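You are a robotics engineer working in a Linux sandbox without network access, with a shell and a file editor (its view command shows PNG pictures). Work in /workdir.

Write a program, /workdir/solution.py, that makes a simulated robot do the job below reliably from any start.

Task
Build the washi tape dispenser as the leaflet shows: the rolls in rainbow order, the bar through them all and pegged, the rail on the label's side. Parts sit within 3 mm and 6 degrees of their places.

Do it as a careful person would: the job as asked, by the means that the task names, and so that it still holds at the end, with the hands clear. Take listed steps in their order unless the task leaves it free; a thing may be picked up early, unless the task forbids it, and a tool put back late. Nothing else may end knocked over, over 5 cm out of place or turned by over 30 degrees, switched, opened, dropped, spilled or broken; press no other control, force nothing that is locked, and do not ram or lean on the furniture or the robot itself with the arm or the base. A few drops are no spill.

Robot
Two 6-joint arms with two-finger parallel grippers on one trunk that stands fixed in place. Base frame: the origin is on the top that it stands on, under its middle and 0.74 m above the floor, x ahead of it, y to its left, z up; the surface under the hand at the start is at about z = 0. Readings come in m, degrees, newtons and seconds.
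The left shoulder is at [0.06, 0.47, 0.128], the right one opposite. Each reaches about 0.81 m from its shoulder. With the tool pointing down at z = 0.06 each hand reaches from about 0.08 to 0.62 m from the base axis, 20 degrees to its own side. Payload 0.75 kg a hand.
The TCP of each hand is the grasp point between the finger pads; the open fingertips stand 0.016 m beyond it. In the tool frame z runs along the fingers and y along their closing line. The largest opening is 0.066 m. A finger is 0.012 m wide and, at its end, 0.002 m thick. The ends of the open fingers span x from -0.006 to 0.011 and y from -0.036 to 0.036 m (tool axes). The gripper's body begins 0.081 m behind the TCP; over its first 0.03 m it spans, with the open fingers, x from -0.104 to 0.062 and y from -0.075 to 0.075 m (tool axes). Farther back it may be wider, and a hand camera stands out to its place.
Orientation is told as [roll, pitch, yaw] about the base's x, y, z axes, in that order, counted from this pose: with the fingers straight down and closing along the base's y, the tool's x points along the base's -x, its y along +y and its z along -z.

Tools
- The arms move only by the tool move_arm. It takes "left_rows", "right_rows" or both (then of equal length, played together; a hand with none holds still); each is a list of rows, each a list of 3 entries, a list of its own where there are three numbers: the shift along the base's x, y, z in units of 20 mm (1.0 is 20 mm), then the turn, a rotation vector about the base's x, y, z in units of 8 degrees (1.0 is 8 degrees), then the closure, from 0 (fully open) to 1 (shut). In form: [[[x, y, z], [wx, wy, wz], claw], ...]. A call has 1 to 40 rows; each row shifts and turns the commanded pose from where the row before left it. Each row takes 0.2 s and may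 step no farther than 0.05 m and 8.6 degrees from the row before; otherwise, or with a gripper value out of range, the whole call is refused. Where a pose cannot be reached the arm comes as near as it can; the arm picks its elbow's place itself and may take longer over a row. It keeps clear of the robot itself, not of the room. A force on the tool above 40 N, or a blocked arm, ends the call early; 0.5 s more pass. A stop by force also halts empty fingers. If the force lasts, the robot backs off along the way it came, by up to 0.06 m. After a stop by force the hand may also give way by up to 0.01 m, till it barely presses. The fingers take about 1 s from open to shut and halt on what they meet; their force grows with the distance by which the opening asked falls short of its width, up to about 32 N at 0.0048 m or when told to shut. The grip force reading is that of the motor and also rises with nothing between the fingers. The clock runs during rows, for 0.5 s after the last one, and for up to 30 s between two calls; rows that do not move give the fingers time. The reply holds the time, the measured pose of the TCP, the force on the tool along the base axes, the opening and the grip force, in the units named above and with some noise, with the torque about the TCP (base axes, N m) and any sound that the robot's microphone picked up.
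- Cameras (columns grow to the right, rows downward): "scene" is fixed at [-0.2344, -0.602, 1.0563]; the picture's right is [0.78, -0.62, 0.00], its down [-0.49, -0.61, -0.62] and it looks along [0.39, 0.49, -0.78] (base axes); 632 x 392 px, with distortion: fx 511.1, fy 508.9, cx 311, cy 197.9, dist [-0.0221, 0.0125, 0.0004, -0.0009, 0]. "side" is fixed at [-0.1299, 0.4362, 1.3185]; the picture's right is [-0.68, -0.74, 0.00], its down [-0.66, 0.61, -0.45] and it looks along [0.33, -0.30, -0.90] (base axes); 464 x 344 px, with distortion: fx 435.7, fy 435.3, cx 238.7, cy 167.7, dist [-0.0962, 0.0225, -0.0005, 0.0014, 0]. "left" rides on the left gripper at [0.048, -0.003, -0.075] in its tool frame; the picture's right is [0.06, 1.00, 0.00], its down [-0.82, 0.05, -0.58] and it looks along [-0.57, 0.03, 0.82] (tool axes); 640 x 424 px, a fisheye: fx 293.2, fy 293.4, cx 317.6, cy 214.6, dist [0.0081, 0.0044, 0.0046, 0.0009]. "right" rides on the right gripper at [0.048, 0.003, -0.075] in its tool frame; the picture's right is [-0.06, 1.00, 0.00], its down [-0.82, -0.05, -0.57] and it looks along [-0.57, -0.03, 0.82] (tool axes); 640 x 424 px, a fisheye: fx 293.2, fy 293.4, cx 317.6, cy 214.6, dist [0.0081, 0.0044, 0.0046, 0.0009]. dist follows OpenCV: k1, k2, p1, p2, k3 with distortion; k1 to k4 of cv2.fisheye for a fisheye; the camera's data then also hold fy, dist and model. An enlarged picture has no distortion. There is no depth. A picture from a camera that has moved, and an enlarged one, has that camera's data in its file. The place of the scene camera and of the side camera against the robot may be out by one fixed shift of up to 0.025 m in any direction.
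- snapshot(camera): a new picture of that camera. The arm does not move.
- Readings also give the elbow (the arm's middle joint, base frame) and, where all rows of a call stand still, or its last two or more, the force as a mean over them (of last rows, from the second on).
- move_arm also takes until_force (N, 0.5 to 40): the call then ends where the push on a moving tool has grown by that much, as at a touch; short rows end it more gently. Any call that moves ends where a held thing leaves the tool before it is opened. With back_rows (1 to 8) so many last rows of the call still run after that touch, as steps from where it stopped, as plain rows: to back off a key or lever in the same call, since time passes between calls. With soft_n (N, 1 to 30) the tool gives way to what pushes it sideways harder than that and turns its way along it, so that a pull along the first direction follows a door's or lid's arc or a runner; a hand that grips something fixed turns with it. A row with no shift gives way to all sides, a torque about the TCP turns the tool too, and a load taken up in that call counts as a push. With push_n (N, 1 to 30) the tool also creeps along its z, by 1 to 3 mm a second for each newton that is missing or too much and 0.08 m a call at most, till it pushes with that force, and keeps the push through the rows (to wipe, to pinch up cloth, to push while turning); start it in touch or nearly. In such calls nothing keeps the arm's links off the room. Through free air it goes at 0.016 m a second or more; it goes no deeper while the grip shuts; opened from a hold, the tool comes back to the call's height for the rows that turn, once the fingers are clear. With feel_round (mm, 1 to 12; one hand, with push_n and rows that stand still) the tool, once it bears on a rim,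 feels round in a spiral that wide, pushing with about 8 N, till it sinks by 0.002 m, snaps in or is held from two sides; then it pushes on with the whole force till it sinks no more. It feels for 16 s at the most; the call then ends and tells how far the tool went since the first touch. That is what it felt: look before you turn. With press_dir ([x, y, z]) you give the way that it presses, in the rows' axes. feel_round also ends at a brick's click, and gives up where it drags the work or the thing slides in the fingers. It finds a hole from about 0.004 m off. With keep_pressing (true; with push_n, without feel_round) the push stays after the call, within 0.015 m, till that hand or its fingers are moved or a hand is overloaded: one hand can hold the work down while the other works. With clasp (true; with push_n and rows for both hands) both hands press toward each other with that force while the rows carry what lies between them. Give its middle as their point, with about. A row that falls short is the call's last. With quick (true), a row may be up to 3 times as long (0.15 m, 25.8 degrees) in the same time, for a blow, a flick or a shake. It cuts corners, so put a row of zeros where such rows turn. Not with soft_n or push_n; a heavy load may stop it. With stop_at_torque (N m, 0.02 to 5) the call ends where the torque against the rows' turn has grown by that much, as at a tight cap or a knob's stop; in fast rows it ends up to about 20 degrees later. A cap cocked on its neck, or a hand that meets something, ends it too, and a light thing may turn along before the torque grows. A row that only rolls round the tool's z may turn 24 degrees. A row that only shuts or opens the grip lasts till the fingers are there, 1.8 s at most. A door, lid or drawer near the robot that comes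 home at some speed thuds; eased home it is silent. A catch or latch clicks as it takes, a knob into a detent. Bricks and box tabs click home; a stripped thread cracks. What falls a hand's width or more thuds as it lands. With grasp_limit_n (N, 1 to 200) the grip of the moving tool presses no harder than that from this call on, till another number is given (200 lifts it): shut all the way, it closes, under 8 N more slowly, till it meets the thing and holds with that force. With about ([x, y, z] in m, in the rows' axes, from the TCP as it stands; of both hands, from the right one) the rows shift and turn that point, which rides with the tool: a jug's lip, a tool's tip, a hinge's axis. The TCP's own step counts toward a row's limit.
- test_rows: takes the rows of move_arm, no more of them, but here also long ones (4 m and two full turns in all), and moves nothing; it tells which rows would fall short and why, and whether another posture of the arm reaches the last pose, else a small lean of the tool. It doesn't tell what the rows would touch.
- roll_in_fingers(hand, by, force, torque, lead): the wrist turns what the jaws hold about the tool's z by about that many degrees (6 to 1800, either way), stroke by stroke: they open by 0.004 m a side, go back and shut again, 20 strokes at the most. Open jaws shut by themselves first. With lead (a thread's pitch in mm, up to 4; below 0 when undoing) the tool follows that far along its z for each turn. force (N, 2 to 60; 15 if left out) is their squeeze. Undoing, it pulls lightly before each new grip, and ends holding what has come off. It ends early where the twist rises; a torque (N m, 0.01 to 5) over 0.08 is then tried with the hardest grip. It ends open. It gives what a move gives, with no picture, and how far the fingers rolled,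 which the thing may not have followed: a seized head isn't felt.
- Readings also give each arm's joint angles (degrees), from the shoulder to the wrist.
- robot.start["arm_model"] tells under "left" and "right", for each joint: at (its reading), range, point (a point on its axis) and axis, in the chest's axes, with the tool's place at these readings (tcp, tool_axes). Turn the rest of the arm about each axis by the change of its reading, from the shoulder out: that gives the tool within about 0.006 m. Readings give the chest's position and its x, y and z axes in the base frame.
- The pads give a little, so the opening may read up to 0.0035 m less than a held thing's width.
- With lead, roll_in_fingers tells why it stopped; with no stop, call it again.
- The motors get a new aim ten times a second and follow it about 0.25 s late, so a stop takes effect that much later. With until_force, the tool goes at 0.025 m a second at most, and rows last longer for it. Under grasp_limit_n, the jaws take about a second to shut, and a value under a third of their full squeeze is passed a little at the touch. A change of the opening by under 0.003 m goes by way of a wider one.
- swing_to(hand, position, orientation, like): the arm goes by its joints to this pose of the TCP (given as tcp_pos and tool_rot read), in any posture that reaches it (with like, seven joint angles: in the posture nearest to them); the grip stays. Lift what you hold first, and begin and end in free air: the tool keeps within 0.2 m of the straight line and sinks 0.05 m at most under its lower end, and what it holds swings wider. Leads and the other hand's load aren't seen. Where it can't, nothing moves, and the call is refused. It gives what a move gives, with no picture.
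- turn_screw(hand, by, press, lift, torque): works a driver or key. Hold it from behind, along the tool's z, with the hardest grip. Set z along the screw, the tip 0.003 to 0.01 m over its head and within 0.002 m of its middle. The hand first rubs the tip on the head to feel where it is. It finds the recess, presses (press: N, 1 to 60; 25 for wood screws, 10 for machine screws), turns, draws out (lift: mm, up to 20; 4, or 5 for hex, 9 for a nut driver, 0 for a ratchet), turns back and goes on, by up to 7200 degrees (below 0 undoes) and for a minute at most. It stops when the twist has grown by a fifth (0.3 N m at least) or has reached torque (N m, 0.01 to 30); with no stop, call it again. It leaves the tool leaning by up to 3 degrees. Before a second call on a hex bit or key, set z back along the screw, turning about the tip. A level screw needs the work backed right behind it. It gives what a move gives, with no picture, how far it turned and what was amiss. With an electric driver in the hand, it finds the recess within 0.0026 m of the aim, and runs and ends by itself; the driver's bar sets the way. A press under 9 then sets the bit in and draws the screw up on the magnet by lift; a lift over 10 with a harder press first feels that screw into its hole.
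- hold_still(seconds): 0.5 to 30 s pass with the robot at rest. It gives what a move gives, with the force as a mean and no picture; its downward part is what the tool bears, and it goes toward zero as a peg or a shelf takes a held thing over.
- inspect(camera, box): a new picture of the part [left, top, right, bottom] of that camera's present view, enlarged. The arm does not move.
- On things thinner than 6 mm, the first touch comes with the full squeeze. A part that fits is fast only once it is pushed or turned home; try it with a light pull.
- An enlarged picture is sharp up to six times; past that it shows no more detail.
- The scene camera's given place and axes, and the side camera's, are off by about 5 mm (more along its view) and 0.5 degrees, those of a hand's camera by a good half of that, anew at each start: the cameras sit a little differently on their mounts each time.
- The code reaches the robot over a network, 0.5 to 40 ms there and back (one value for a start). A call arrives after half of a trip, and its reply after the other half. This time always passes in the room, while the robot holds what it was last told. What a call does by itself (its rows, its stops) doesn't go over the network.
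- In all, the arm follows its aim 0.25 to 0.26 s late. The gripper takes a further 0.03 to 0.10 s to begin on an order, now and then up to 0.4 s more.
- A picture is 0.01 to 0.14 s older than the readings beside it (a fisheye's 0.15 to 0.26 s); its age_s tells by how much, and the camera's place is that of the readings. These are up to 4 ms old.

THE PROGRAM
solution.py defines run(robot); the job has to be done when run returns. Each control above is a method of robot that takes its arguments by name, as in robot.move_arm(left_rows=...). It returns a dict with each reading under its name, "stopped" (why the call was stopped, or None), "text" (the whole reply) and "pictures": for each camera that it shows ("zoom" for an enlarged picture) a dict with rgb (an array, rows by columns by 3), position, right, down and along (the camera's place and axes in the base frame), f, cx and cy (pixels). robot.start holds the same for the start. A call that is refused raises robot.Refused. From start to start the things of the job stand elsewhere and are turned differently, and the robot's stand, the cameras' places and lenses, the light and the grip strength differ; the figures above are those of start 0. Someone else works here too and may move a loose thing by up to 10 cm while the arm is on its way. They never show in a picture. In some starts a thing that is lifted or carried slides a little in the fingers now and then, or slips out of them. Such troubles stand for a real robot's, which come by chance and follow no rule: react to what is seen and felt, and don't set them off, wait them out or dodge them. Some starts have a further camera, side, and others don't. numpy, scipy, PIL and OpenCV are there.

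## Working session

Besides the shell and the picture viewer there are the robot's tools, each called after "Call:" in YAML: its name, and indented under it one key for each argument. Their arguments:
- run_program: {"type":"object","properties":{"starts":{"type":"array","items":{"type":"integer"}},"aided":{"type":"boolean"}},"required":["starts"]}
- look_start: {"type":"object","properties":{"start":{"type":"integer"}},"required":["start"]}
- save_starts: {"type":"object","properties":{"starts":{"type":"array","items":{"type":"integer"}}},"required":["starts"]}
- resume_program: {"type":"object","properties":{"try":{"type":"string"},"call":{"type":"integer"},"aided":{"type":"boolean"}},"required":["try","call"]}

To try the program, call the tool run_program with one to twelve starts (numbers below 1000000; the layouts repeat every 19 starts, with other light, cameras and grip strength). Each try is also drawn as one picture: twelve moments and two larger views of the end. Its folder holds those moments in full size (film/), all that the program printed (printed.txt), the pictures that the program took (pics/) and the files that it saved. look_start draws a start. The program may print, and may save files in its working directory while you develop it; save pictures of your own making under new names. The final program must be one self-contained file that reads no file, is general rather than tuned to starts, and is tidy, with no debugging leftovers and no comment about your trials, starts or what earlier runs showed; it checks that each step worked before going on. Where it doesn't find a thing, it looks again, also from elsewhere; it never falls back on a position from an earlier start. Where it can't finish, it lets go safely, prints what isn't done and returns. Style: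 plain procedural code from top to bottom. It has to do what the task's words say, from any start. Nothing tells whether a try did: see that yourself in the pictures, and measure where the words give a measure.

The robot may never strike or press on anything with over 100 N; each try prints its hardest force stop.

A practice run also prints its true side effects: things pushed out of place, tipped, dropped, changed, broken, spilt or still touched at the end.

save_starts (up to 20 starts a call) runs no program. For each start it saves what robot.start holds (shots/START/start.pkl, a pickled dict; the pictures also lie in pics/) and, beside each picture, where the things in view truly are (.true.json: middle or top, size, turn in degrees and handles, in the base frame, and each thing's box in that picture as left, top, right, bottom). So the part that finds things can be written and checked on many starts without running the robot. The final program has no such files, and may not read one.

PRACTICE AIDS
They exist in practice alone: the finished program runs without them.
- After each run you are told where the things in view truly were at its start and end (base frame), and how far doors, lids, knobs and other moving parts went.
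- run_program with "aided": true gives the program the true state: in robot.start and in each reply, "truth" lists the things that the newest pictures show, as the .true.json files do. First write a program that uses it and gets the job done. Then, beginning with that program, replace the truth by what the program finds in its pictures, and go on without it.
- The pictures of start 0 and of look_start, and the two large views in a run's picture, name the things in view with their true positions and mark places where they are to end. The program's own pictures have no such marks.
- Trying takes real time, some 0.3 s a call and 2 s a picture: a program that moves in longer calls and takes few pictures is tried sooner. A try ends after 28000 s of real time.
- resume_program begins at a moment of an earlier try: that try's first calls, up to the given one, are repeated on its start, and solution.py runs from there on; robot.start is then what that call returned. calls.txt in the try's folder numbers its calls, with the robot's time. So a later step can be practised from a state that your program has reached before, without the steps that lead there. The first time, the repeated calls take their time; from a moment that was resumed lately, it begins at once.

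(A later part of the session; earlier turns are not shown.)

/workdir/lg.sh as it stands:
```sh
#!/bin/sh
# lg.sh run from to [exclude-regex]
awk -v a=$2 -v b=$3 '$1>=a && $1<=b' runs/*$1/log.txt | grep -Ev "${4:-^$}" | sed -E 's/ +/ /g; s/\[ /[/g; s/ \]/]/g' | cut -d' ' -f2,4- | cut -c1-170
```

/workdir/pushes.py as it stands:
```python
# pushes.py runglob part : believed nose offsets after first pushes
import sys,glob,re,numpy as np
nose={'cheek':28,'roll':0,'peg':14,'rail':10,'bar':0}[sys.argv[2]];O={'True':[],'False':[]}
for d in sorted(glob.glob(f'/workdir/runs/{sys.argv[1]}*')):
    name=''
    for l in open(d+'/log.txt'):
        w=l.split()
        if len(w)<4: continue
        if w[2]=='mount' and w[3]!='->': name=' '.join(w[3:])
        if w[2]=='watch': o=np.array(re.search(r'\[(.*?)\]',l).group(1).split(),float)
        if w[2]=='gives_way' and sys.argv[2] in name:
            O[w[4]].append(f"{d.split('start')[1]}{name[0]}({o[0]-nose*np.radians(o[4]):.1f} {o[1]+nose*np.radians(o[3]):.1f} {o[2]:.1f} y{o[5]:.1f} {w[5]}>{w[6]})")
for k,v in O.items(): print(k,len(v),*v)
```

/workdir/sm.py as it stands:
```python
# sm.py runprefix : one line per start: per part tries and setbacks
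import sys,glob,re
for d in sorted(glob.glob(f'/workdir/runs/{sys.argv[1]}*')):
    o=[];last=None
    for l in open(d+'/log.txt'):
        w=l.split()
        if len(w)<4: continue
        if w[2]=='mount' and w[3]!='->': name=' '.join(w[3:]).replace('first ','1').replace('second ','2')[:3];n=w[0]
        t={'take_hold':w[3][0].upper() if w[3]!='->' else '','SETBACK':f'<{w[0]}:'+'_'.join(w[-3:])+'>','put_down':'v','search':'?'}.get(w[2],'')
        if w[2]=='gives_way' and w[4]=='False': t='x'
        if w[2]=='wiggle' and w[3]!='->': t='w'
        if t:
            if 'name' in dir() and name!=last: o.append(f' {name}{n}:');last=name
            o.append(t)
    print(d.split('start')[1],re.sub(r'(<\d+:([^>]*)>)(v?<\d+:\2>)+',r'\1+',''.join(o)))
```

```bash
cd /workdir && cat src/c_arm.py src/g_motion.py src/i_look.py
```

```text
# ---------------------------------------------------------------- the arms

UPPER_ARM, FOREARM, HAND = np.hypot(300, 60), 300.0, 199.8
JOINT_LOW = np.array([-170, -85, 14, -150, 15, -166]) * DEG
JOINT_HIGH = np.array([170, 78, 160, 150, 121, 166]) * DEG
DROOP = np.array([0, 0.003, 0.00136, 0.0065, 0.00245, 0]) * DEG
OPENING, FINGERTIP = 66.0, 16.0

PADS = shift(x=3.2, z=10)
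FINGERS = {s: make_shape([np.vstack([block((-1.4, 8.6), (0, 1.55 * s), [FINGERTIP]),
                                     block((-23, 20.7), (5.9 * s, 27.8 * s), [-44]),
                                     block((-23, 21), (6.5 * s, 28 * s), [-54]),
                                     block((-16, 16), (6.5 * s, 28 * s), [-81])])], pitch=2) for s in BOTH}
PALM = make_shape([block((-24, 24), (-75, 75), (-112, -81)), block((20, 63), (-18, 18), (-100, -68)),
                   block((-112, -20), (-25, 25), (-160, -102)), block((-40, 32), (-36, 36), (-235, -100))], pitch=8)
FOREARM_TUBE = make_shape([block((-30, 30), (-30, 30), (-FOREARM, 0))], pitch=15)
MAST = make_shape([turned((r, low), (r, high), corners=12)
                   for r, low, high in ((48, 0, 40), (35, 40, 480), (110, 480, 750))], pitch=10)
SHOULDER = make_shape([turned((100, 0), (100, 12), corners=12), turned((70, 12), (70, 170), corners=12)], pitch=10)
SHOULDER_ZONE = make_shape([turned((111, 0), (111, 90), corners=24), turned((60, 90), (60, 170), corners=12)], pitch=8)


def forward(arm, q):
    """The tool's pose at these joint angles, and the step in its own frame that each joint gives it."""
    waist = rotation(Z * q[0])
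    elbow = arm.shoulder + UPPER_ARM * waist @ rotation(Y * q[1])[:, 2]
    forearm = waist @ rotation(Y * (q[1] + q[2])) @ rotation(Z * q[3])
    wrist = elbow + FOREARM * forearm[:, 2]
    R = forearm @ rotation(Y * q[4]) @ rotation(Z * q[5])
    tcp = wrist + HAND * R[:, 2]
    axes = np.array([Z, waist[:, 1], waist[:, 1], forearm[:, 2], forearm[:, 1], R[:, 2]])
    levers = tcp - np.array([arm.shoulder, arm.shoulder, elbow, wrist, wrist, wrist])
    return pose(R, tcp), np.c_[np.cross(axes, levers) @ R, axes @ R].T


def joints_for(arm, T):
    """The joint angles, elbow up, for one tool pose or a stack of them."""
    wrist = T[..., :3, 3] - HAND * T[..., :3, 2] - arm.shoulder
    waist, out = np.arctan2(wrist[..., 1], wrist[..., 0]), np.hypot(wrist[..., 0], wrist[..., 1])
    span = out ** 2 + wrist[..., 2] ** 2
    elbow = np.arccos(np.clip((span - UPPER_ARM ** 2 - FOREARM ** 2) / (2 * UPPER_ARM * FOREARM), -1, 1))
    lift = np.arctan2(out, wrist[..., 2]) - np.arctan2(FOREARM * np.sin(elbow), UPPER_ARM + FOREARM * np.cos(elbow))
    c, s, C, S = (f(a)[..., None] for a in (waist, lift + elbow) for f in (np.cos, np.sin))
    ahead, y = c * T[..., 0, :3] + s * T[..., 1, :3], c * T[..., 1, :3] - s * T[..., 0, :3]
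    x, z = C * ahead - S * T[..., 2, :3], S * ahead + C * T[..., 2, :3]
    return np.stack([waist, lift, elbow, np.arctan2(y[..., 2], x[..., 2]), np.arccos(np.clip(z[..., 2], -1, 1)),
                     np.arctan2(z[..., 1], -z[..., 0])], -1)


def command_for(arm, q, lead=0):
    """The pose to command for the soft joints to bear the arm's weight at these angles, each led on by so much."""
    T, J = forward(arm, q)
    levers = (adjoint(pose(T[:3, :3]) @ shift(z=120)) @ J)[2] + (0, 117, 0, 0, 0, 0)
    return forward(arm, np.clip(q + lead + DROOP * levers, JOINT_LOW - 3 * DEG, JOINT_HIGH + 3 * DEG))[0]


def joint_room(q):
    """Degrees to the nearest joint limit."""
    return np.minimum(q - JOINT_LOW, JOINT_HIGH - q).min(-1) / DEG


def fingers_at(T, width):
    return [(FINGERS[s], T @ shift(y=s * width / 2)) for s in BOTH]


def hand_at(T, width):
    return fingers_at(T, width) + [(PALM, T)]


def opening_for(grip):
    return min(OPENING, grip.width + 13)


def read_pose(reading, side):
    roll, pitch, yaw = reading[side + '_tool_rot']
    return (shift(*np.multiply(reading[side + '_tcp_pos'], 1000))
            @ turn(Z, yaw) @ turn(Y, pitch) @ turn(X, roll) @ turn(Y, 180))


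def camera_pose(picture):
    u, _, v = np.linalg.svd(np.c_[picture['right'], picture['down'], picture['along']])
    return pose(u @ v, np.multiply(picture['position'], 1000))


# ---------------------------------------------------------------- moving the arms

FRICTION = np.array([0.15, 0.68, 0.42, 0.14, 0.2, 0.17]) * DEG


class Setback(Exception):
    """A step went wrong; the part in question is taken up anew."""


def take_reading(job, reading):
    job.reading = reading
    for arm in job.arms:
        set_joints(job, arm, joints_for(arm, read_pose(reading, arm.side)))
        arm.width = 1000 * reading[arm.side + '_gripper_width']


def reset_aim(job, arm):
    """Rows only shift an arm's command; this sets it outright, to where the arm is."""
    T = command_for(arm, arm.q)
    R = (T @ turn(Y, 180))[:3, :3]
    angles = np.array([np.arctan2(R[2, 1], R[2, 2]), -np.arcsin(R[2, 0]), np.arctan2(R[1, 0], R[0, 0])]) / DEG
    take_reading(job, job.robot.swing_to(hand=arm.side, position=(T[:3, 3] / 1000).tolist(), orientation=angles.tolist(),
                                         like=job.reading[arm.side + '_joint angles']))
    arm.aim = T


def rows_to(arm, aims):
    """The rows that take an arm's command through these poses."""
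    rows = []
    for aim in aims:
        move, spin = aim[:3, 3] - arm.aim[:3, 3], rotvec(aim[:3, :3] @ arm.aim[:3, :3].T) / DEG
        count = int(max(np.linalg.norm(move) / 49, np.linalg.norm(spin) / 8.5)) + 1
        rows += [[(move / 20 / count).tolist(), (spin / 8 / count).tolist(), arm.claw]] * count
        arm.aim = aim
    return rows


def play(job, *moves):
    """Plays each (arm, aims) together; it is a setback if the robot stops or can't reach."""
    rows = [rows_to(arm, aims) for arm, aims in moves]
    count = max(map(len, rows))
    rows = {arm.side + '_rows': own + rows_to(arm, [arm.aim] * (count - len(own)))
            for (arm, _), own in zip(moves, rows)}
    for first in range(0, count, 40):
        take_reading(job, job.robot.move_arm(**{key: own[first:first + 40] for key, own in rows.items()}))
        stopped = job.reading['stopped']
        if stopped or 'out of reach' in job.reading['text']:
            for arm, _ in moves:
                arm.aim = read_pose(job.reading, arm.side) if stopped else command_for(arm, arm.q)
            raise Setback(stopped.split(';')[0] if stopped else 'a pose was out of reach')


def leads_for(arm, signs):
    """How far each joint's command must run ahead for it to turn one way or the other against its friction."""
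    return FRICTION * signs + (arm.drag[0] * (1 - signs) + arm.drag[1] * (1 + signs)) / 2


def learn_drag(arm, signs, wanted):
    """Corrects the leads of the joints that were turned by how far they ended from their aim."""
    arm.drag = np.clip(arm.drag + 0.35 * np.array([signs < -0.9, signs > 0.9]) * (wanted - arm.q), -DEG, DEG)


def joints_to(arm, T):
    """The joint readings at which the tool truly has the pose T."""
    return joints_for(arm, T @ inverse(arm.tool.T)) - arm.offset


def follow(job, *moves, free=True):
    """Moves each (arm, joint path), leading every joint by its friction, which is learnt in free air."""
    signs = [np.clip(np.diff([arm.q, *path], axis=0) / (0.03 * DEG), -1, 1) for arm, path in moves]
    aims = [[command_for(arm, q, lead) for q, lead in zip(path, leads_for(arm, own))]
            for (arm, path), own in zip(moves, signs)]
    play(job, *((arm, own + own[-1:]) for (arm, _), own in zip(moves, aims)))
    for (arm, path), own in zip(moves, signs):
        if np.abs(path[-1] - arm.q).max() > 8 * DEG and gap(forward(arm, arm.q)[0], arm.aim)[0] > 25:
            reset_aim(job, arm)
            raise Setback(f'the {arm.side} arm fell short of its aim')
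        if free:
            learn_drag(arm, own[-1], path[-1])


def joint_line(arm, start, end, mm=40, degrees=7.5):
    """Joint angles on the straight way between two postures, in steps of the tool no larger than given."""
    poses = [forward(arm, q)[0] for q in np.linspace(start, end, 7)]
    steps = np.array([gap(A, B) for A, B in zip(poses, poses[1:])]) / (mm, degrees)
    return list(np.linspace(start, end, int(6 * steps.max()) + 2)[1:])


def slide(job, arm, goal, mm=12, free=True):
    """Moves the tool straight to a pose, by so many mm a row."""
    start = world(arm.tool)
    step = step_of(inverse(start) @ goal)
    count = int(max(np.linalg.norm(step[:3]) / mm, np.linalg.norm(step[3:]) / (5 * DEG))) + 1
    follow(job, (arm, [joints_to(arm, start @ nudge(step * (k + 1) / count)) for k in range(count)]), free=free)


def settle(job, arm, goal, point, mm, degrees):
    """Brings the tool to a pose within these errors at a point of the room, about the room's axes.
    Joints stick and jump, so each try moves as few of them as will do. Says whether any try was needed."""
    lever, extra = apply(inverse(goal), point), np.zeros((2, 6))
    allowed = np.r_[np.ones(3) * mm, np.ones(3) * degrees * DEG]
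    uses = np.array(list(itertools.product((0, 1), repeat=6)))
    for attempt in range(10):
        T = world(arm.tool)
        error = np.r_[point - apply(T, lever), rotvec(goal[:3, :3] @ T[:3, :3].T)] / allowed
        if np.abs(error).max() < 1 + 0.1 * attempt:
            return attempt > 0
        J = adjoint(shift(*-apply(T, lever)) @ T) @ forward(arm, arm.q + arm.offset)[1] / allowed[:, None]
        steps = np.linalg.pinv(J * uses[:, None], 1e-6) @ error * uses
        step = steps[np.argmin(np.sum((error - steps @ J.T) ** 2, 1) + uses @ [0.25, 0.5, 0.6, 0.25, 0.3, 0.15]
                               + np.sum((steps / (3 * DEG)) ** 2, 1))]
        wanted, signs, ways = arm.q + step, np.sign(step), np.array([step < 0, step > 0])
        slack = leads_for(arm, 0 * signs) - (0, 0.25 * DEG, 0, 0, 0, 0)
        lead = leads_for(arm, signs) + np.sum(ways * extra, 0)
        play(job, (arm, [command_for(arm, arm.q, slack), command_for(arm, wanted, lead)]))
        learn_drag(arm, signs, wanted)
        extra = np.clip(extra + 0.45 * ways * (wanted - arm.q), -0.5 * DEG, 0.5 * DEG)
    return True


def set_fingers(job, arm, width):
    arm.claw = float(np.clip(1 - width / OPENING, 0, 1))
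    play(job, (arm, [arm.aim] * 2))


def tool_looking(arm, eye, target, ahead):
    """The tool pose whose camera looks from eye at target, clear of the fingers, which lie toward ahead."""
    sight = unit(np.subtract(target, eye))
    right = unit(np.cross(ahead, sight))
    return pose(np.c_[right, np.cross(sight, right), sight], eye) @ turn(X, -25) @ inverse(arm.camera.T)


def home_joints(arm):
    return joints_for(arm, shift(260, arm.shoulder[1], 230) @ turn(Y, 180))


# ---------------------------------------------------------------- looking round

SURVEY = ((140, 300, 520), (140, 290, 370), (140, 200, 230), (140, 130, 90),
          (410, 200, 110), (410, 220, 240), (410, 290, 370), (410, 300, 520))


def free_arms(job):
    return [arm for arm in job.arms if not arm.held]


def go_home(job, arm):
    if not arm.held:
        arm.claw = 0.0
    if np.abs(arm.q - home_joints(arm)).max() > 5 * DEG:
        travel(job, arm, home_joints(arm))


def views_of(job, arms, spot, reach):
    """Once the arms are at rest, their views of what lies within reach of a spot."""
    take_reading(job, job.robot.hold_still(seconds=0.5))
    views = []
    for arm in arms:
        x, y, z = apply(inverse(world(arm.camera)), spot)
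        views.append(take_view(job, arm, np.clip(reach / abs(z), 0.2, 0.9), np.clip((x / z, y / z), -0.6, 0.6)))
    return views


def go_and_see(job, points, sides, distance, reach, earlier=()):
    """Takes a free hand's camera to where it sees the points anew. Returns that view in a list, or no view."""
    point = viewpoint(job, free_arms(job), points, sides, distance, [view.eye for view in earlier])
    if point is None:
        return []
    travel(job, point.arm, point.q)
    return views_of(job, [point.arm], points.mean(0), reach)


def survey(job):
    """Views of the whole table from both hands."""
    views = []
    for y, x, to in SURVEY:
        tools = [tool_looking(arm, (x, s * y, 335), (to, s * y, 0), X) for arm, s in zip(job.arms, (1, -1))]
        follow(job, *((arm, joint_line(arm, arm.q, joints_to(arm, T))) for arm, T in zip(job.arms, tools)))
        views += [take_view(job, arm, 0.9) for arm in job.arms]
    follow(job, *((arm, joint_line(arm, arm.q, home_joints(arm))) for arm in job.arms))
    return views


def tracks(job, views, thing):
    """The fits of a thing in those of some views that can tell."""
    fits = []
    for view in views:
        recall(job, view)
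        fits.append(track(job, view, thing))
    return [fit for fit in fits if fit]


def miss_thing(job, thing):
    """Enters a thing as missing; a part may then lie in any way, also on other things."""
    attach(job, thing, None)
    thing.found, thing.seated, thing.astray = False, False, thing.is_part


def review(job, views):
    """Follows the loose things through some views and looks for those that are not where they were."""
    for thing in sorted(found_things(job), key=lambda thing: -thing.shape.radius):
        fits = tracks(job, views, thing) if thing.parent is None else []
        if fits and not any(map(is_good, fits)):
            miss_thing(job, thing)
    for thing in 2 * list(job.things.values()):
        if not thing.found:
            find(job, views, thing)
    take_reading(job, job.reading)


def search(job, thing):
    """Looks for a missing thing where it was last, then at its holder, then all over the table."""
    for spot in [world(each)[:3, 3] for each in (thing, job.things.get(thing.home)) if each]:
        if spot.any() and not thing.found:
            views = []
            for side in (Y, -Y):
                views += go_and_see(job, circle(60, 25, 8, spot), [Z + 0.3 * side], 280, 220, views)
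            review(job, views)
    if not thing.found and len(free_arms(job)) == 2:
        for arm in job.arms:
            go_home(job, arm)
        review(job, survey(job))
    if not thing.found:
        raise Setback(f'the {thing.name} is not to be seen')


def lose(job, thing):
    miss_thing(job, thing)
    raise Setback(f'the {thing.name} is not where it was')


def follow_base(job, views, base):
    """Follows the base and the parts on it through some views; it is lost if they mostly don't fit."""
    fits = tracks(job, views, base)
    if not any(map(is_good, fits)):
        loosen(job, base, level_doubt(base, (2, 2, 0), (0, 0, 1)))
    fits += [fit for thing in found_things(job) if thing.parent is base for fit in tracks(job, views, thing)]
    if sum(fit.length * (is_good(fit) - 0.35) for fit in fits) <= 0:
        lose(job, base)


def find_label(job, base):
    """Turns the base's axes so that its brass label faces -y."""
    lead, views = 0, []
    for attempt, s in enumerate(3 * BOTH):
        label = block(range(-30, 31, 5), [41 * s], (11, 13, 15))
        side = s * world(base)[:3, 1] + 0.8 * Z
        for view in go_and_see(job, apply(world(base), label), [side], 190, 110, views):
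            views.append(view)
            follow_base(job, [view], base)
            points = apply(relative(job, base, view.arm.camera)[0], label)
            if s * unit(relative(job, view.arm.camera, base)[0][:3, 3] - label.mean(0))[1] > 0.4:
                lead += s * (sample(likeness(job, view, 'brass'), project(view, points)[None]).mean() - 0.2)
        if attempt and abs(lead) > 0.08:
            turn_over(job, base, turn(Z, 180 * (lead > 0)))
            return
    raise Setback('the label is not to be seen')


def examine(job, part):
    """Looks at a part from near and from several sides, till it is sure how the part lies."""
    T, views, good = world(part), [], 0
    face = T[:3, np.argmin(part.shape.high - part.shape.low)] * (0.8 if part.shape is CHEEK else 0.3)
    for s in 2 * BOTH:
        new = go_and_see(job, apply(T, part.shape.points[::5]), [Z + s * face], 170, part.shape.radius + 50, views)
        good += sum(map(is_good, tracks(job, new, part)))
        views += new
        if good > 1 and choose_twin(job, views, part):
            return
        if len(views) > 1 and not good:
            break
    lose(job, part)


def get_to_know(job, thing):
    """Finds a thing if need be and sees from near how it lies."""
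    if not thing.found:
        search(job, thing)
    if not thing.known:
        (examine if thing.is_part else find_label)(job, thing)
    thing.known = True


def get_bearings(job):
    for arm in job.arms:
        reset_aim(job, arm)
    views = survey(job)
    for arm in job.arms:
        arm.table = table_tone([view for view in views if view.arm is arm])
        seat_camera(job, take_view(job, arm, 0.45, (0, -0.2)))
    find_leaflet(job, views)
    review(job, views)
    find_leaflet(job, views)
    for thing in found_things(job):
        thing.known = thing.shape is ROLL and abs(world(thing)[2, 2]) < 0.1
```

```bash
cd /workdir && ./py sm.py 022; ./py pushes.py 022 peg | head -40; cat exp/rec.py exp/dbg.py | head -120
```

```text
40  1ch35:L 2ch83:L red139:L ora175:L yel221:L gre261:L blu298:L vio345:L bar395:LwwR 1pe512:RwxxR vio740:<746:where_it_was>?R<776:out_of_reach>
42  1ch35:R 2ch94:R red141:R ora182:LR yel240:R gre281:R blu326:R vio368:LR bar436:R 1pe526:LRwxRRRRRRRxRR<1172:first_peg_in>RRRRRRRRxx<1720:first_peg_in>RRRRRRRRR<2214:first_peg_in>RRR 2pe2406:LRRxRRRRRx<3029:second_peg_in>RRRRRRRx<3487:where_it_was>?R<3563:the_second_peg>?<3599:to_be_seen>?<3633:to_be_seen>?<3667:to_be_seen>
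43  2pe3635:RL 1ch67:L 2ch114:L red169:L ora212:L yel257:Lwwwwx<325:in_the_hand>v?LR gre406:Lwwxwwx blu498:L vio540:L bar585:L 1pe679:RLwxxxxxxxx<1023:not_go_in>xxxxxxxx<1315:not_go_in>xxxxxxxx<1629:not_go_in>xxxxxxxx<1907:not_go_in>xxxxxxxx<2197:not_go_in>xxxxx<2415:where_it_was>
44  1pe2202:? 1ch60:L 2ch110:LR red175:LR ora228:LR yel284:Rw gre330:L blu374:LR vio434:L bar482:RL 1pe590:LRLwxL 2pe746:RLRx rai882:RwwxwwL
True 139 40f(1.7 -0.2 12.5 y-0.0 10>12.6) 40f(0.8 -1.2 10.2 y0.0 10>10.3) 40f(0.7 0.1 2.6 y0.0 3.5>2.7) 40f(0.2 -0.2 11.1 y0.0 10>11.1) 40f(-0.4 0.2 2.0 y0.0 3.5>2.0) 42f(-0.3 0.5 10.6 y0.0 10>10.7) 42f(-0.4 -0.1 5.4 y-0.0 3.5>5.5) 42f(0.7 0.2 9.2 y0.0 10>9.2) 42f(0.9 0.3 4.1 y0.0 3.5>4.1) 42f(0.7 0.2 8.1 y-0.0 10>8.1) 42f(1.1 0.3 2.5 y-0.0 3.5>2.6) 42f(-0.2 -0.1 10.8 y-0.0 10>10.8) 42f(-0.0 0.1 3.1 y-0.0 3.5>3.2) 42f(0.9 -0.9 11.1 y0.0 10>11.2) 42f(0.2 -0.7 8.7 y-0.0 3.5>8.7) 42f(1.0 -0.4 9.7 y-0.0 10>9.8) 42f(1.3 -0.0 1.9 y-0.0 3.5>2.0) 42f(0.3 -0.7 9.7 y0.0 10>9.7) 42f(-0.1 -0.4 7.8 y0.0 10>7.8) 42f(0.1 0.1 2.4 y0.0 3.5>2.5) 42f(-0.0 -0.7 10.8 y-0.0 10>10.9) 42f(-0.5 0.1 3.8 y0.0 3.5>3.8) 42f(-0.2 -0.9 10.2 y-0.0 10>10.3) 42f(0.8 -0.1 4.1 y-0.0 3.5>4.1) 42f(0.3 0.4 7.2 y0.0 10>7.3) 42f(0.5 0.5 2.2 y0.0 3.5>2.3) 42f(-0.3 0.0 8.4 y0.0 10>8.5) 42f(0.7 0.2 4.2 y-0.0 3.5>4.3) 42f(0.5 0.0 9.4 y-0.0 10>9.4) 42f(-0.2 -0.1 7.4 y0.0 3.5>7.4) 42f(0.4 -0.8 10.1 y-0.0 10>10.1) 42f(0.6 0.3 2.7 y-0.0 3.5>2.7) 42f(0.7 -0.8 9.8 y0.0 10>9.9) 42f(0.3 -0.6 7.6 y0.0 3.5>7.6) 42f(1.0 0.4 8.6 y0.0 10>8.7) 42f(0.2 0.4 7.9 y-0.0 3.5>7.9) 42f(-0.4 -0.1 10.8 y-0.0 10>10.8) 42f(-0.1 0.1 2.2 y-0.0 3.5>2.3) 42f(-0.8 -1.3 12.2 y0.0 10>12.3) 42f(-1.3 0.3 11.9 y-0.0 10>12.0) 42f(-0.7 -1.6 11.6 y-0.0 10>11.7) 42f(0.2 -0.5 5.0 y-0.0 3.5>5.0) 42f(0.4 0.0 9.0 y0.0 10>9.0) 42f(-0.3 0.2 2.4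 y0.0 3.5>2.4) 42f(0.2 0.0 9.9 y0.0 10>9.9) 42f(0.8 -0.3 2.7 y0.0 3.5>2.8) 42f(0.9 -0.3 8.3 y0.0 10>8.4) 42f(0.6 -0.3 4.2 y0.0 3.5>4.3) 42f(0.3 0.1 10.0 y0.0 10>10.1) 42f(1.1 0.2 3.0 y0.0 3.5>3.1) 42f(0.9 0.3 9.5 y-0.0 10>9.5) 42f(0.7 0.5 2.2 y0.0 3.5>2.2) 42f(1.1 0.5 9.8 y-0.0 10>9.8) 42f(1.2 0.4 2.5 y0.0 3.5>2.6) 42f(-1.4 -0.7 10.4 y-0.0 10>10.4) 42f(-0.2 0.0 3.1 y-0.0 3.5>3.1) 42f(0.8 -0.4 9.3 y0.0 10>9.3) 42f(0.5 -0.3 3.4 y0.0 3.5>3.4) 42f(-0.9 -0.6 11.6 y0.0 10>11.8) 42f(0.5 0.3 3.2 y-0.0 3.5>3.2) 42f(0.6 0.5 10.0 y0.0 10>10.1) 42f(0.9 0.5 1.9 y0.0 3.5>2.0) 42f(0.1 0.2 8.8 y-0.0 10>8.8) 42f(0.8 0.0 3.9 y-0.0 3.5>4.0) 42s(0.8 0.6 6.5 y0.0 10>6.5) 42s(0.3 -0.1 5.0 y0.0 3.5>5.1) 42s(0.8 0.5 10.2 y0.0 10>10.2) 42s(-0.3 0.1 8.2 y0.0 3.5>8.2) 42s(-1.8 -1.7 9.7 y0.0 10>9.8) 42s(-1.3 -1.4 8.6 y0.0 3.5>8.6) 42s(6.4 0.7 9.0 y-0.0 10>10.5) 42s(1.7 -1.0 2.0 y0.0 3.5>2.6) 42s(7.5 -0.5 8.7 y-0.0 10>10.5) 42s(7.6 -1.5 5.4 y0.0 3.5>6.5) 42s(-0.8 -0.5 11.0 y0.0 10>11.1) 42s(-1.1 -1.0 8.7 y-0.0 3.5>8.7) 42s(0.1 -2.1 11.6 y0.0 10>11.6) 42s(1.0 -0.1 9.8 y-0.0 10>9.8) 42s(1.4 -0.8 7.1 y0.0 3.5>7.7) 42s(0.3 -1.1 10.2 y0.0 10>10.2) 42s(0.5 -2.4 6.4 y0.0 3.5>6.7) 42s(0.7 -0.9 10.4 y0.0 10>10.4) 42s(-0.4 -1.3 8.0 y0.0 3.5>8.1) 42s(0.6 -0.6 9.2 y-0.0 10>9.2) 42s(3.3 -2.2 7.4 y0.0 3.5>8.3) 42s(-0.0 -1.1 10.6 y0.0 10>10.7) 42s(-0.4 -2.2 6.2 y0.0 3.5>6.2) 42s(-1.9 -0.2 8.9 y0.0 10>9.0) 42s(-0.8 -0.7 6.1 y0.0 3.5>6.1) 42s(-0.4 -2.1 12.6 y0.0 10>12.7) 42s(-1.2 -3.6 5.1 y0.0 3.5>5.2) 42s(-0.0 0.7 9.0 y0.0 10>9.0) 42s(0.0 0.9 2.5 y-0.0 3.5>2.5) 42s(0.7 0.5 10.3 y-0.0 10>10.4) 42s(-0.6 0.4 3.4 y-0.0 3.5>3.5) 43f(0.5 1.0 12.2 y0.0 10>12.2) 43f(-1.0 -0.3 12.1 y0.0 10>12.2) 43f(-0.7 0.9 12.2 y-0.0 10>12.3) 43f(-2.1 0.9 11.2 y-0.0 10>11.2) 43f(0.2 -2.3 12.1 y0.0 10>12.1) 43f(-0.5 1.2 11.5 y-0.0 10>11.6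) 43f(-1.6 -1.1 11.6 y-0.0 10>11.6) 43f(-2.2 0.1 11.8 y-0.0 10>11.8) 43f(-2.0 -0.7 11.8 y0.0 10>11.8) 43f(-1.3 1.5 12.3 y-0.0 10>12.3) 43f(-0.5 1.0 11.2 y-0.0 10>11.3) 43f(-1.7 1.2 11.6 y-0.0 10>11.7) 43f(-0.1 -1.5 11.4 y0.0 10>11.5) 43f(-0.1 0.2 11.7 y0.0 10>11.7) 43f(-0.8 0.9 10.8 y-0.0 10>10.8) 43f(-0.1 1.5 12.5 y-0.0 10>12.6) 43f(1.0 1.6 12.0 y0.0 10>12.1) 43f(-1.8 0.6 12.4 y0.0 10>12.4) 43f(0.2 -1.6 11.8 y0.0 10>11.9) 43f(-0.1 1.7 12.6 y0.0 10>12.7) 43f(-1.2 0.0 12.5 y0.0 10>12.5) 43f(-1.8 1.2 12.6 y-0.0 10>12.6) 43f(-1.8 -0.2 12.5 y0.0 10>12.6) 43f(0.7 3.3 12.5 y-0.0 10>12.5) 43f(0.3 1.8 12.6 y0.0 10>12.7) 43f(-2.4 0.7 11.7 y0.0 10>11.8) 43f(-0.2 1.8 12.0 y-0.0 10>12.1) 43f(-1.3 2.1 11.2 y0.0 10>11.3) 43f(-0.6 -0.5 11.7 y-0.0 10>11.7) 43f(-0.1 0.6 12.0 y0.0 10>12.0) 43f(-1.9 0.4 12.6 y0.0 10>12.7) 43f(-0.3 -3.0 12.0 y-0.0 10>12.1) 43f(-0.4 0.8 11.7 y-0.0 10>11.7) 43f(-1.6 0.5 11.1 y0.0 10>11.2) 43f(-1.4 0.2 12.1 y0.0 10>12.2) 43f(-3.8 -1.5 9.6 y0.0 10>9.7) 43f(-0.7 0.6 11.8 y0.0 10>11.8) 43f(1.3 0.4 12.2 y0.0 10>12.2) 43f(-4.1 -0.2 10.4 y0.0 10>10.4) 43f(-6.3 1.1 7.1 y0.0 3.5>7.2) 44f(-0.2 0.6 8.2 y0.0 10>8.3) 44f(0.6 -0.5 0.6 y-0.0 3.5>0.6) 44s(-0.3 0.7 10.1 y-0.0 10>10.2) 44s(-0.7 0.4 3.8 y-0.0 3.5>4.0)
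False 56 40f(-0.1 0.2 13.4 y-0.0 10>20.6) 40f(7.6 -0.7 12.0 y-0.0 3.5>12.1) 42f(-0.6 -0.3 14.7 y0.0 10>17.7) 42f(-0.0 -0.7 9.0 y-0.0 3.5>9.1) 42f(-1.4 -1.3 11.5 y0.0 3.5>11.6) 42f(-1.4 0.3 11.8 y-0.0 3.5>12.0) 42s(-4.7 -6.8 14.8 y-0.0 10>15.7) 42s(-1.1 -1.5 8.9 y-0.0 3.5>9.0) 42s(-0.6 -2.8 13.6 y0.0 10>13.8) 43f(-0.3 -0.3 15.8 y0.0 10>18.8) 43f(-0.3 3.6 11.4 y0.0 3.5>11.5) 43f(-4.0 1.6 9.1 y0.0 3.5>9.2) 43f(-3.8 3.2 9.8 y0.0 3.5>9.9) 43f(1.3 -0.0 13.0 y0.0 10>13.0) 43f(-3.6 2.9 9.1 y0.0 3.5>9.1) 43f(-2.7 -0.3 9.6 y0.0 3.5>9.7) 43f(-2.0 3.4 10.0 y-0.0 3.5>10.1) 43f(-2.6 1.9 10.7 y0.0 3.5>10.8) 43f(-4.2 2.5 9.7 y-0.0 3.5>9.8) 43f(-3.2 1.7 10.1 y0.0 3.5>10.2) 43f(-3.3 3.1 10.2 y0.0 3.5>10.2) 43f(-2.0 3.4 9.9 y0.0 3.5>10.0) 43f(-3.8 3.5 10.4 y0.0 3.5>10.5) 43f(-2.6 0.4 10.5 y-0.0 3.5>10.6) 43f(-1.0 1.8 12.9 y-0.0 10>13.0) 43f(-2.1 3.4 10.1 y0.0 3.5>10.2) 43f(-2.6 3.2 9.7 y0.0 3.5>9.8) 43f(0.4 -0.8 12.8 y0.0 10>12.8) 43f(-0.8 4.0 10.9 y0.0 3.5>11.0) 43f(-0.2 4.1 11.5 y0.0 3.5>11.6) 43f(-4.1 2.3 9.7 y0.0 3.5>9.8) 43f(-1.0 0.3 11.4 y0.0 3.5>11.5) 43f(-1.3 3.9 11.3 y-0.0 3.5>11.4) 43f(-3.1 1.5 10.4 y0.0 3.5>10.5) 43f(-3.1 3.3 9.7 y0.0 3.5>9.9) 43f(-5.1 2.0 8.9 y0.0 3.5>9.0) 43f(-1.5 4.9 11.0 y0.0 3.5>11.1) 43f(0.1 4.2 11.5 y0.0 3.5>11.7) 43f(-3.4 2.7 9.9 y0.0 3.5>10.0) 43f(-0.5 -2.2 13.2 y0.0 10>13.2) 43f(-2.6 3.6 10.1 y0.0 3.5>10.2) 43f(-3.3 4.4 9.7 y0.0 3.5>9.9) 43f(-0.2 0.1 12.7 y0.0 10>12.8) 43f(-2.3 1.4 10.2 y0.0 3.5>10.2) 43f(-1.0 1.7 13.1 y0.0 10>13.2) 43f(-1.7 3.0 10.5 y0.0 3.5>10.5) 43f(-5.5 2.0 9.0 y0.0 3.5>9.1) 43f(-3.0 -0.6 9.8 y0.0 3.5>9.9) 43f(-2.3 2.6 9.8 y0.0 3.5>9.9) 43f(-4.2 3.1 10.2 y0.0 3.5>10.3) 43f(-3.7 1.6 10.5 y0.0 3.5>10.6) 43f(-5.6 -0.5 9.0 y0.0 3.5>9.1) 43f(-4.5 2.3 9.7 y0.0 3.5>9.8) 43f(-2.5 1.9 10.1 y0.0 3.5>10.1) 44f(0.2 0.4 15.4 y0.0 10>19.3) 44s(-0.7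 2.0 13.6 y-0.0 10>13.7)


import pickle, time
class Recorder:
    """logs every call and reply (without pixels) for replay"""
    def __init__(s,robot):
        s.robot=robot;s.start=robot.start;s.Refused=robot.Refused;s.f=open('calls.pkl','wb');s.n=0;s.truth={}
        s.dump('start',{},robot.start)
    def dump(s,name,kw,r):
        pickle.dump((name,kw,{k:({c:{a:b for a,b in p.items() if a!='rgb'} for c,p in v.items()} if k=='pictures' else v) for k,v in r.items()}),s.f);s.f.flush()
    def __getattr__(s,name):
        def call(**kw):
            r=getattr(s.robot,name)(**kw);s.n+=1;s.dump(name,kw,r);s.last=r;return r
        return call


import traceback
np.set_printoptions(precision=1,suppress=True,linewidth=220)
DBG=Record(job=None,log=None,states=None,depth=0,quiet=0)
def log(*a):
    j=DBG.job;print(f"{j.robot.n:4d} {j.reading['clock']:5.0f}"+' '*DBG.depth,*a,file=DBG.log,flush=True)
def s6(v): return np.r_[v[:3],v[3:]/DEG]
def snap(job):
    ix={id(f):k for k,f in enumerate(job.frames)}
    return np.float32(job.cov),[{k:(ix.get(id(v)) if k in('parent','held') else v) for k,v in vars(f).items() if k in('T','parent','held','q','offset','width','table','found','known','astray','seated','drag','grip','claw')} for f in job.frames],job.fixtures.get('leaflet',(0,None))[1]
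def hook(name,before=None,after=None):
    f=globals()[name]
    def g(*a,**k):
        if before: log(name,before(*a,**k))
        DBG.depth+=1;t=time.process_time()
        try: r=f(*a,**k)
        except Setback as e:
            if not hasattr(e,'told'): e.told=1;log('SETBACK',e)
            raise
        finally: DBG.depth-=1
        m=after(r,*a,**k) if after else None
        t=time.process_time()-t
        if m is not None: log(name,'->',m,'[%.0fs]'%t if t>3 else '')
        return r
    globals()[name]=g
def _job(r,robot):
    DBG.job=r;DBG.log=open('log.txt','w');DBG.states=open('states.pkl','wb')
def _view(v,job,arm,*a,**k):
    v.n=job.robot.n;pickle.dump((v.n,snap(job)),DBG.states);DBG.states.flush()
_tracks=tracks
def tracks(job,views,thing):
    fits=[];o=[]
    for v in views:
        recall(job,v);A=relative(job,thing,v.arm.camera)[0];f=_tracks(job,[v],thing);fits+=f
        o.append(f'{v.arm.side[0]}{v.n}:'+('s%.2f c%.2f L%.0f d%.1f/%.1f'%(f[0].support,f[0].colour,f[0].length,*gap(A,f[0].T)) if f else '-'))
    if len(views)<5 and DBG.quiet<2 and not (DBG.quiet and thing.name!='base' and all(map(is_good,fits))): log('see',thing.name,*o)
    return fits
_follow_base=follow_base
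def follow_base(*a):
    DBG.quiet=1
    try: _follow_base(*a)
    finally: DBG.quiet=0
hook('wiggle',lambda j,s,*a:'%.1f'%short_of(s),lambda r,j,s,*a:'%.1f'%short_of(s))
def gtxt(g): return f'pad{apply(g.T,PADS[:3,3])} z{g.T[:3,2]} y{g.T[:3,1]}'
def err(arm,goal,point):
    T=world(arm.tool);return np.r_[apply(T@inverse(goal),point)-point,rotvec(T[:3,:3]@goal[:3,:3].T)/DEG]
hook('make_job',after=_job);hook('take_view',after=_view)
hook('mount',lambda job,s:s.part.name,lambda r,job,s:f'DONE {s.part.name}')
_mount=mount
def mount(job,s):
    if not s.part.seated: _mount(job,s)
hook('find',after=lambda r,job,v,t:f'{t.name} {world(t)[:3,3]} z{world(t)[:3,2]}' if r else f'{t.name} NO')
hook('choose_twin',after=lambda r,job,v,t:None if r else f'{t.name} UNSURE')
hook('take_hold',lambda job,a,t,g:f'{a.side} {t.name} {gtxt(g)} q{joints_to(a,world(t)@g.T)/DEG}',lambda r,job,a,t,g:f'width {a.width:.1f}')
hook('check_hold',after=lambda r,job,a:f'w{a.width:.1f} off{s6(step_of(inverse(PADS)@a.held.T@a.grip.T@PADS))}')
hook('settle',after=lambda r,job,a,g,p,*x,**k:f'{err(a,g,p)}' if r else None)
hook('slide',after=lambda r,job,a,g,*x,**k:f'{err(a,g,g[:3,3])}')
hook('watch',after=lambda r,job,s,*a:f'{s6(off_seat(s))}'+('' if all(r) else f' {r}'))
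hook('fit_in',lambda job,s,a:f'{a.side} {gtxt(present_grip(a))} q{joints_to(a,tool_for(s,0))/DEG}')
hook('grip_values',after=lambda r,*a:r.min(2).ravel());hook('first_grip',after=lambda r,*a:'');hook('search',lambda j,t:t.name)
hook('put_down',lambda j,a:a.side);hook('base_shift',after=lambda r,*a:r and f'{s6(step_of(inverse(r[2][0])@r[2][-1]))}');hook('pass_gate',lambda j,s,a,g:g)
hook('post_watcher',after=lambda r,job,s,a:apply(inverse(world(s.base)),s.eyes[-1])-s.part.seat[:3,3] if len(a)>1 else 'NONE');hook('gives_way',after=lambda r,job,s,a,gate,out,aside:f'{r} {out} {short_of(s):.1f} {aside}');hook('look_over',lambda *a:'',lambda r,job,S:'\n'+'\n'.join(f'{DBG.job.robot.n} 0 {s.part.name} {s.part.seated} {s6(off_seat(s))}' for s in S))
_run=run
def run(robot):
    try: _run(Recorder(robot))
    except Exception: print(traceback.format_exc()[-700:])
hook('gauge_depth',after=lambda r,j,s:s6(off_seat(s)));hook('centre_bar',lambda j,P:[round((p.part.T-p.part.seat)[0,3],1) for p in P],lambda r,j,P:[round((p.part.T-p.part.seat)[0,3],1) for p in P])
_lose=lose;_restore=restore_belief;_gauge=gauge_depth;_put=put_frame
def put_frame(job,f,*a):
    if getattr(DBG,'g',0): DBG.quiet=2
    _put(job,f,*a)
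def gauge_depth(*a):
    DBG.g=1
    try: _gauge(*a)
    finally: DBG.g=DBG.quiet=0
```

```bash
cd /workdir && ./lg.sh 022_start43 257 335 'xxxx' | cut -c1-170
```

```text
257 see base l256:s0.82 c0.83 L456 d1.0/0.5 r257:s0.76 c0.72 L734 d0.1/0.1
257 see orange roll l256:s0.93 c0.94 L118 d0.2/1.0
257 see orange roll r257:s0.90 c0.87 L92 d0.2/1.0
257 watch -> [0. 1.1 -0.5 0.6 -0.4 0.] 
257 mount -> DONE orange roll [4s]
257 mount yellow roll
257 grip_values -> [0.8 0.8 4.8 4.8 8.9 8.9] 
257 first_grip -> 
258 take_hold left yellow roll pad[0. 0. 0.] z[-1. 0. 0.3] y[0. 1. 0.] q[-65. 13.8 115.8 -9.6 37. -146.6]
261 see yellow roll l261:s0.94 c0.95 L106 d1.3/0.2
261 see base l261:s0.75 c0.59 L242 d1.6/0.4
261 see blue roll l261:s0.88 c0.77 L150 d1.1/0.3
261 see roll holder l261:s0.93 c0.89 L690 d1.4/0.2
261 see first cheek l261:s0.89 c0.88 L58 d0.6/0.2
262 slide -> [1.4 1. -0.3 -0.1 0.1 -0.1] 
264 see yellow roll l264:s0.93 c0.94 L141 d0.6/0.9
265 slide -> [-0.8 0.5 -0.1 0.1 0.3 0.] 
266 settle -> [-0.6 -0.5 -0.2 -0.2 0.3 -0.1] 
267 take_hold -> width 40.8 
268 slide -> [-0.2 -0.6 -0. -0.2 -0.1 -0.1] 
270 see yellow roll l270:s0.91 c0.88 L133 d1.0/0.9
270 check_hold -> w40.8 off[0.2 -0. -0.4 0.1 0.8 -0.1] 
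270 fit_in left pad[0.4 0. 0.1] z[1. 0. -0.2] y[-0. 1. 0.] q[-74.2 41.1 72.5 13.9 72.4 63.4]
272 post_watcher -> [-28.1 184. 168.3] 
275 see base l274:s0.86 c0.69 L323 d2.0/0.3 r275:s0.77 c0.64 L672 d0.8/0.2
275 see yellow roll l274:s0.93 c0.88 L133 d0.1/0.1
275 see yellow roll r275:s0.88 c0.72 L48 d0.3/0.1
275 watch -> [-85.9 0.1 0.7 0.2 0.3 0.] 
276 slide -> [0. -0.8 1.3 0.2 -0.3 0.2] 
276 pass_gate 17
277 slide -> [-0.8 0.4 1.6 -0.1 -0.1 0.1] 
280 see base l279:s0.83 c0.80 L394 d0.4/0.2 r280:s0.77 c0.69 L573 d0.5/0.0
280 see yellow roll l279:s0.87 c0.62 L133 d0.2/0.1
280 see yellow roll r280:s0.76 c0.94 L23 d1.1/4.0
280 watch -> [-24. -1.1 0.7 -1.8 -3.4 0.] 
284 settle -> [0.6 0.5 -0.2 -0.7 -0.4 0.] 
287 see base l286:s0.80 c0.78 L376 d0.5/0.2 r287:s0.72 c0.72 L547 d0.5/0.1
287 see yellow roll l286:s0.83 c0.58 L133 d1.1/4.0
287 see yellow roll r287:s0.79 c0.96 L21 d3.9/9.9
287 watch -> [-21.8 -0.6 2.4 -2.8 -5.3 0.] 
296 settle -> [-0.8 -0.4 1.4 -1.4 -0.9 0.4] 
297 slide -> [-0.5 -2.5 8.5 -0.9 -0.5 0.1] 
297 wiggle 16.6
298 wiggle -> 15.3 
301 see base l300:s0.78 c0.78 L368 d0.5/0.3 r301:s0.74 c0.71 L494 d0.4/0.1
301 see yellow roll l300:s0.47 c0.71 L130 d1.1/2.5
301 see yellow roll r301:s0.75 c0.93 L21 d4.8/7.2
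301 watch -> [-15.2 0.6 7.8 -4. -5.7 0.] [False, True] 
301 wiggle 15.9
302 wiggle -> 14.5 
305 see base l304:s0.76 c0.75 L344 d0.7/0.3 r305:s0.73 c0.69 L506 d0.3/0.2
305 see yellow roll l304:s0.41 c0.55 L91 d1.1/4.3
305 see yellow roll r305:s0.64 c0.73 L44 d2.0/5.0
305 watch -> [-12.8 -0.1 8.8 -3.8 0.5 0.] [False, True] 
305 gives_way -> True 8 12.8 [0. 0. 0.] 
306 slide -> [-6.9 -5.5 12.8 -1.5 -0.6 -0.7] 
306 wiggle 12.8
307 wiggle -> 6.8 
310 see base l309:s0.73 c0.70 L352 d0.4/0.3 r310:s0.76 c0.68 L451 d0.7/0.2
310 see yellow roll l309:s0.29 c0.47 L91 d0.5/2.6
310 see yellow roll r310:s0.21 c0.27 L63 d0.7/2.8
310 watch -> [-6.7 0.3 13. 1.9 -0.7 0.] [False, False] 
310 wiggle 6.8
311 wiggle -> 4.7 
314 see base l313:s0.76 c0.68 L326 d0.4/0.1 r314:s0.77 c0.73 L478 d1.0/0.2
314 see yellow roll l313:s0.25 c0.45 L91 d1.0/3.7
314 see yellow roll r314:s0.24 c0.23 L59 d0.4/3.1
314 watch -> [-4.5 -1.4 13.7 1.9 -0.7 0.] [False, False] 
314 gives_way -> False 0 4.6 [0. 0. 0.] 
315 slide -> [-8.7 -3.3 -3.4 0.2 0.4 -1.] 
316 post_watcher -> [212.4 171.9 146.] 
319 see base l318:s0.70 c0.69 L368 d3.2/0.4 r319:s0.81 c0.86 L403 d0.3/0.3
319 see orange roll l318:s0.46 c0.57 L113 d1.0/0.5 r319:s0.87 c0.73 L59 d3.0/4.1
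319 see yellow roll l318:s0.32 c0.51 L91 d1.0/1.6
319 see yellow roll r319:s0.07 c0.01 L77 d1.0/2.3
319 watch -> [-20.7 -2.4 12. 0.7 0. -0.] [False, False] 
320 post_watcher -> [-91.3 166.9 171.5] 
322 see yellow roll l322:s0.31 c0.32 L128 d2.2/2.0
322 check_hold -> w40.8 off[-9.1 1. -3.2 19.1 165.8 6.8] 
325 see base l324:s0.70 c0.69 L342 d0.6/0.1 r325:s0.70 c0.79 L460 d1.1/0.4
325 see yellow roll l324:s0.26 c0.34 L137 d2.1/11.2
325 see yellow roll r325:s0.29 c0.28 L87 d0.5/1.0
325 watch -> [-22.8 -1.3 11.8 0.4 -0.1 0.] [False, False] 
325 SETBACK the yellow roll does not show in the hand
326 slide -> [2.4 2.2 -0.4 0.1 -0.2 0.7] 
330 mount yellow roll
332 see yellow roll l332:s0.20 c0.37 L136 d1.8/12.9
332 check_hold -> w40.8 off[-9.1 1. -3.2 19.1 165.8 6.8] 
332 put_down left
334 slide -> [0.8 -0.4 2.7 -0.5 -0.4 0.3] 
```

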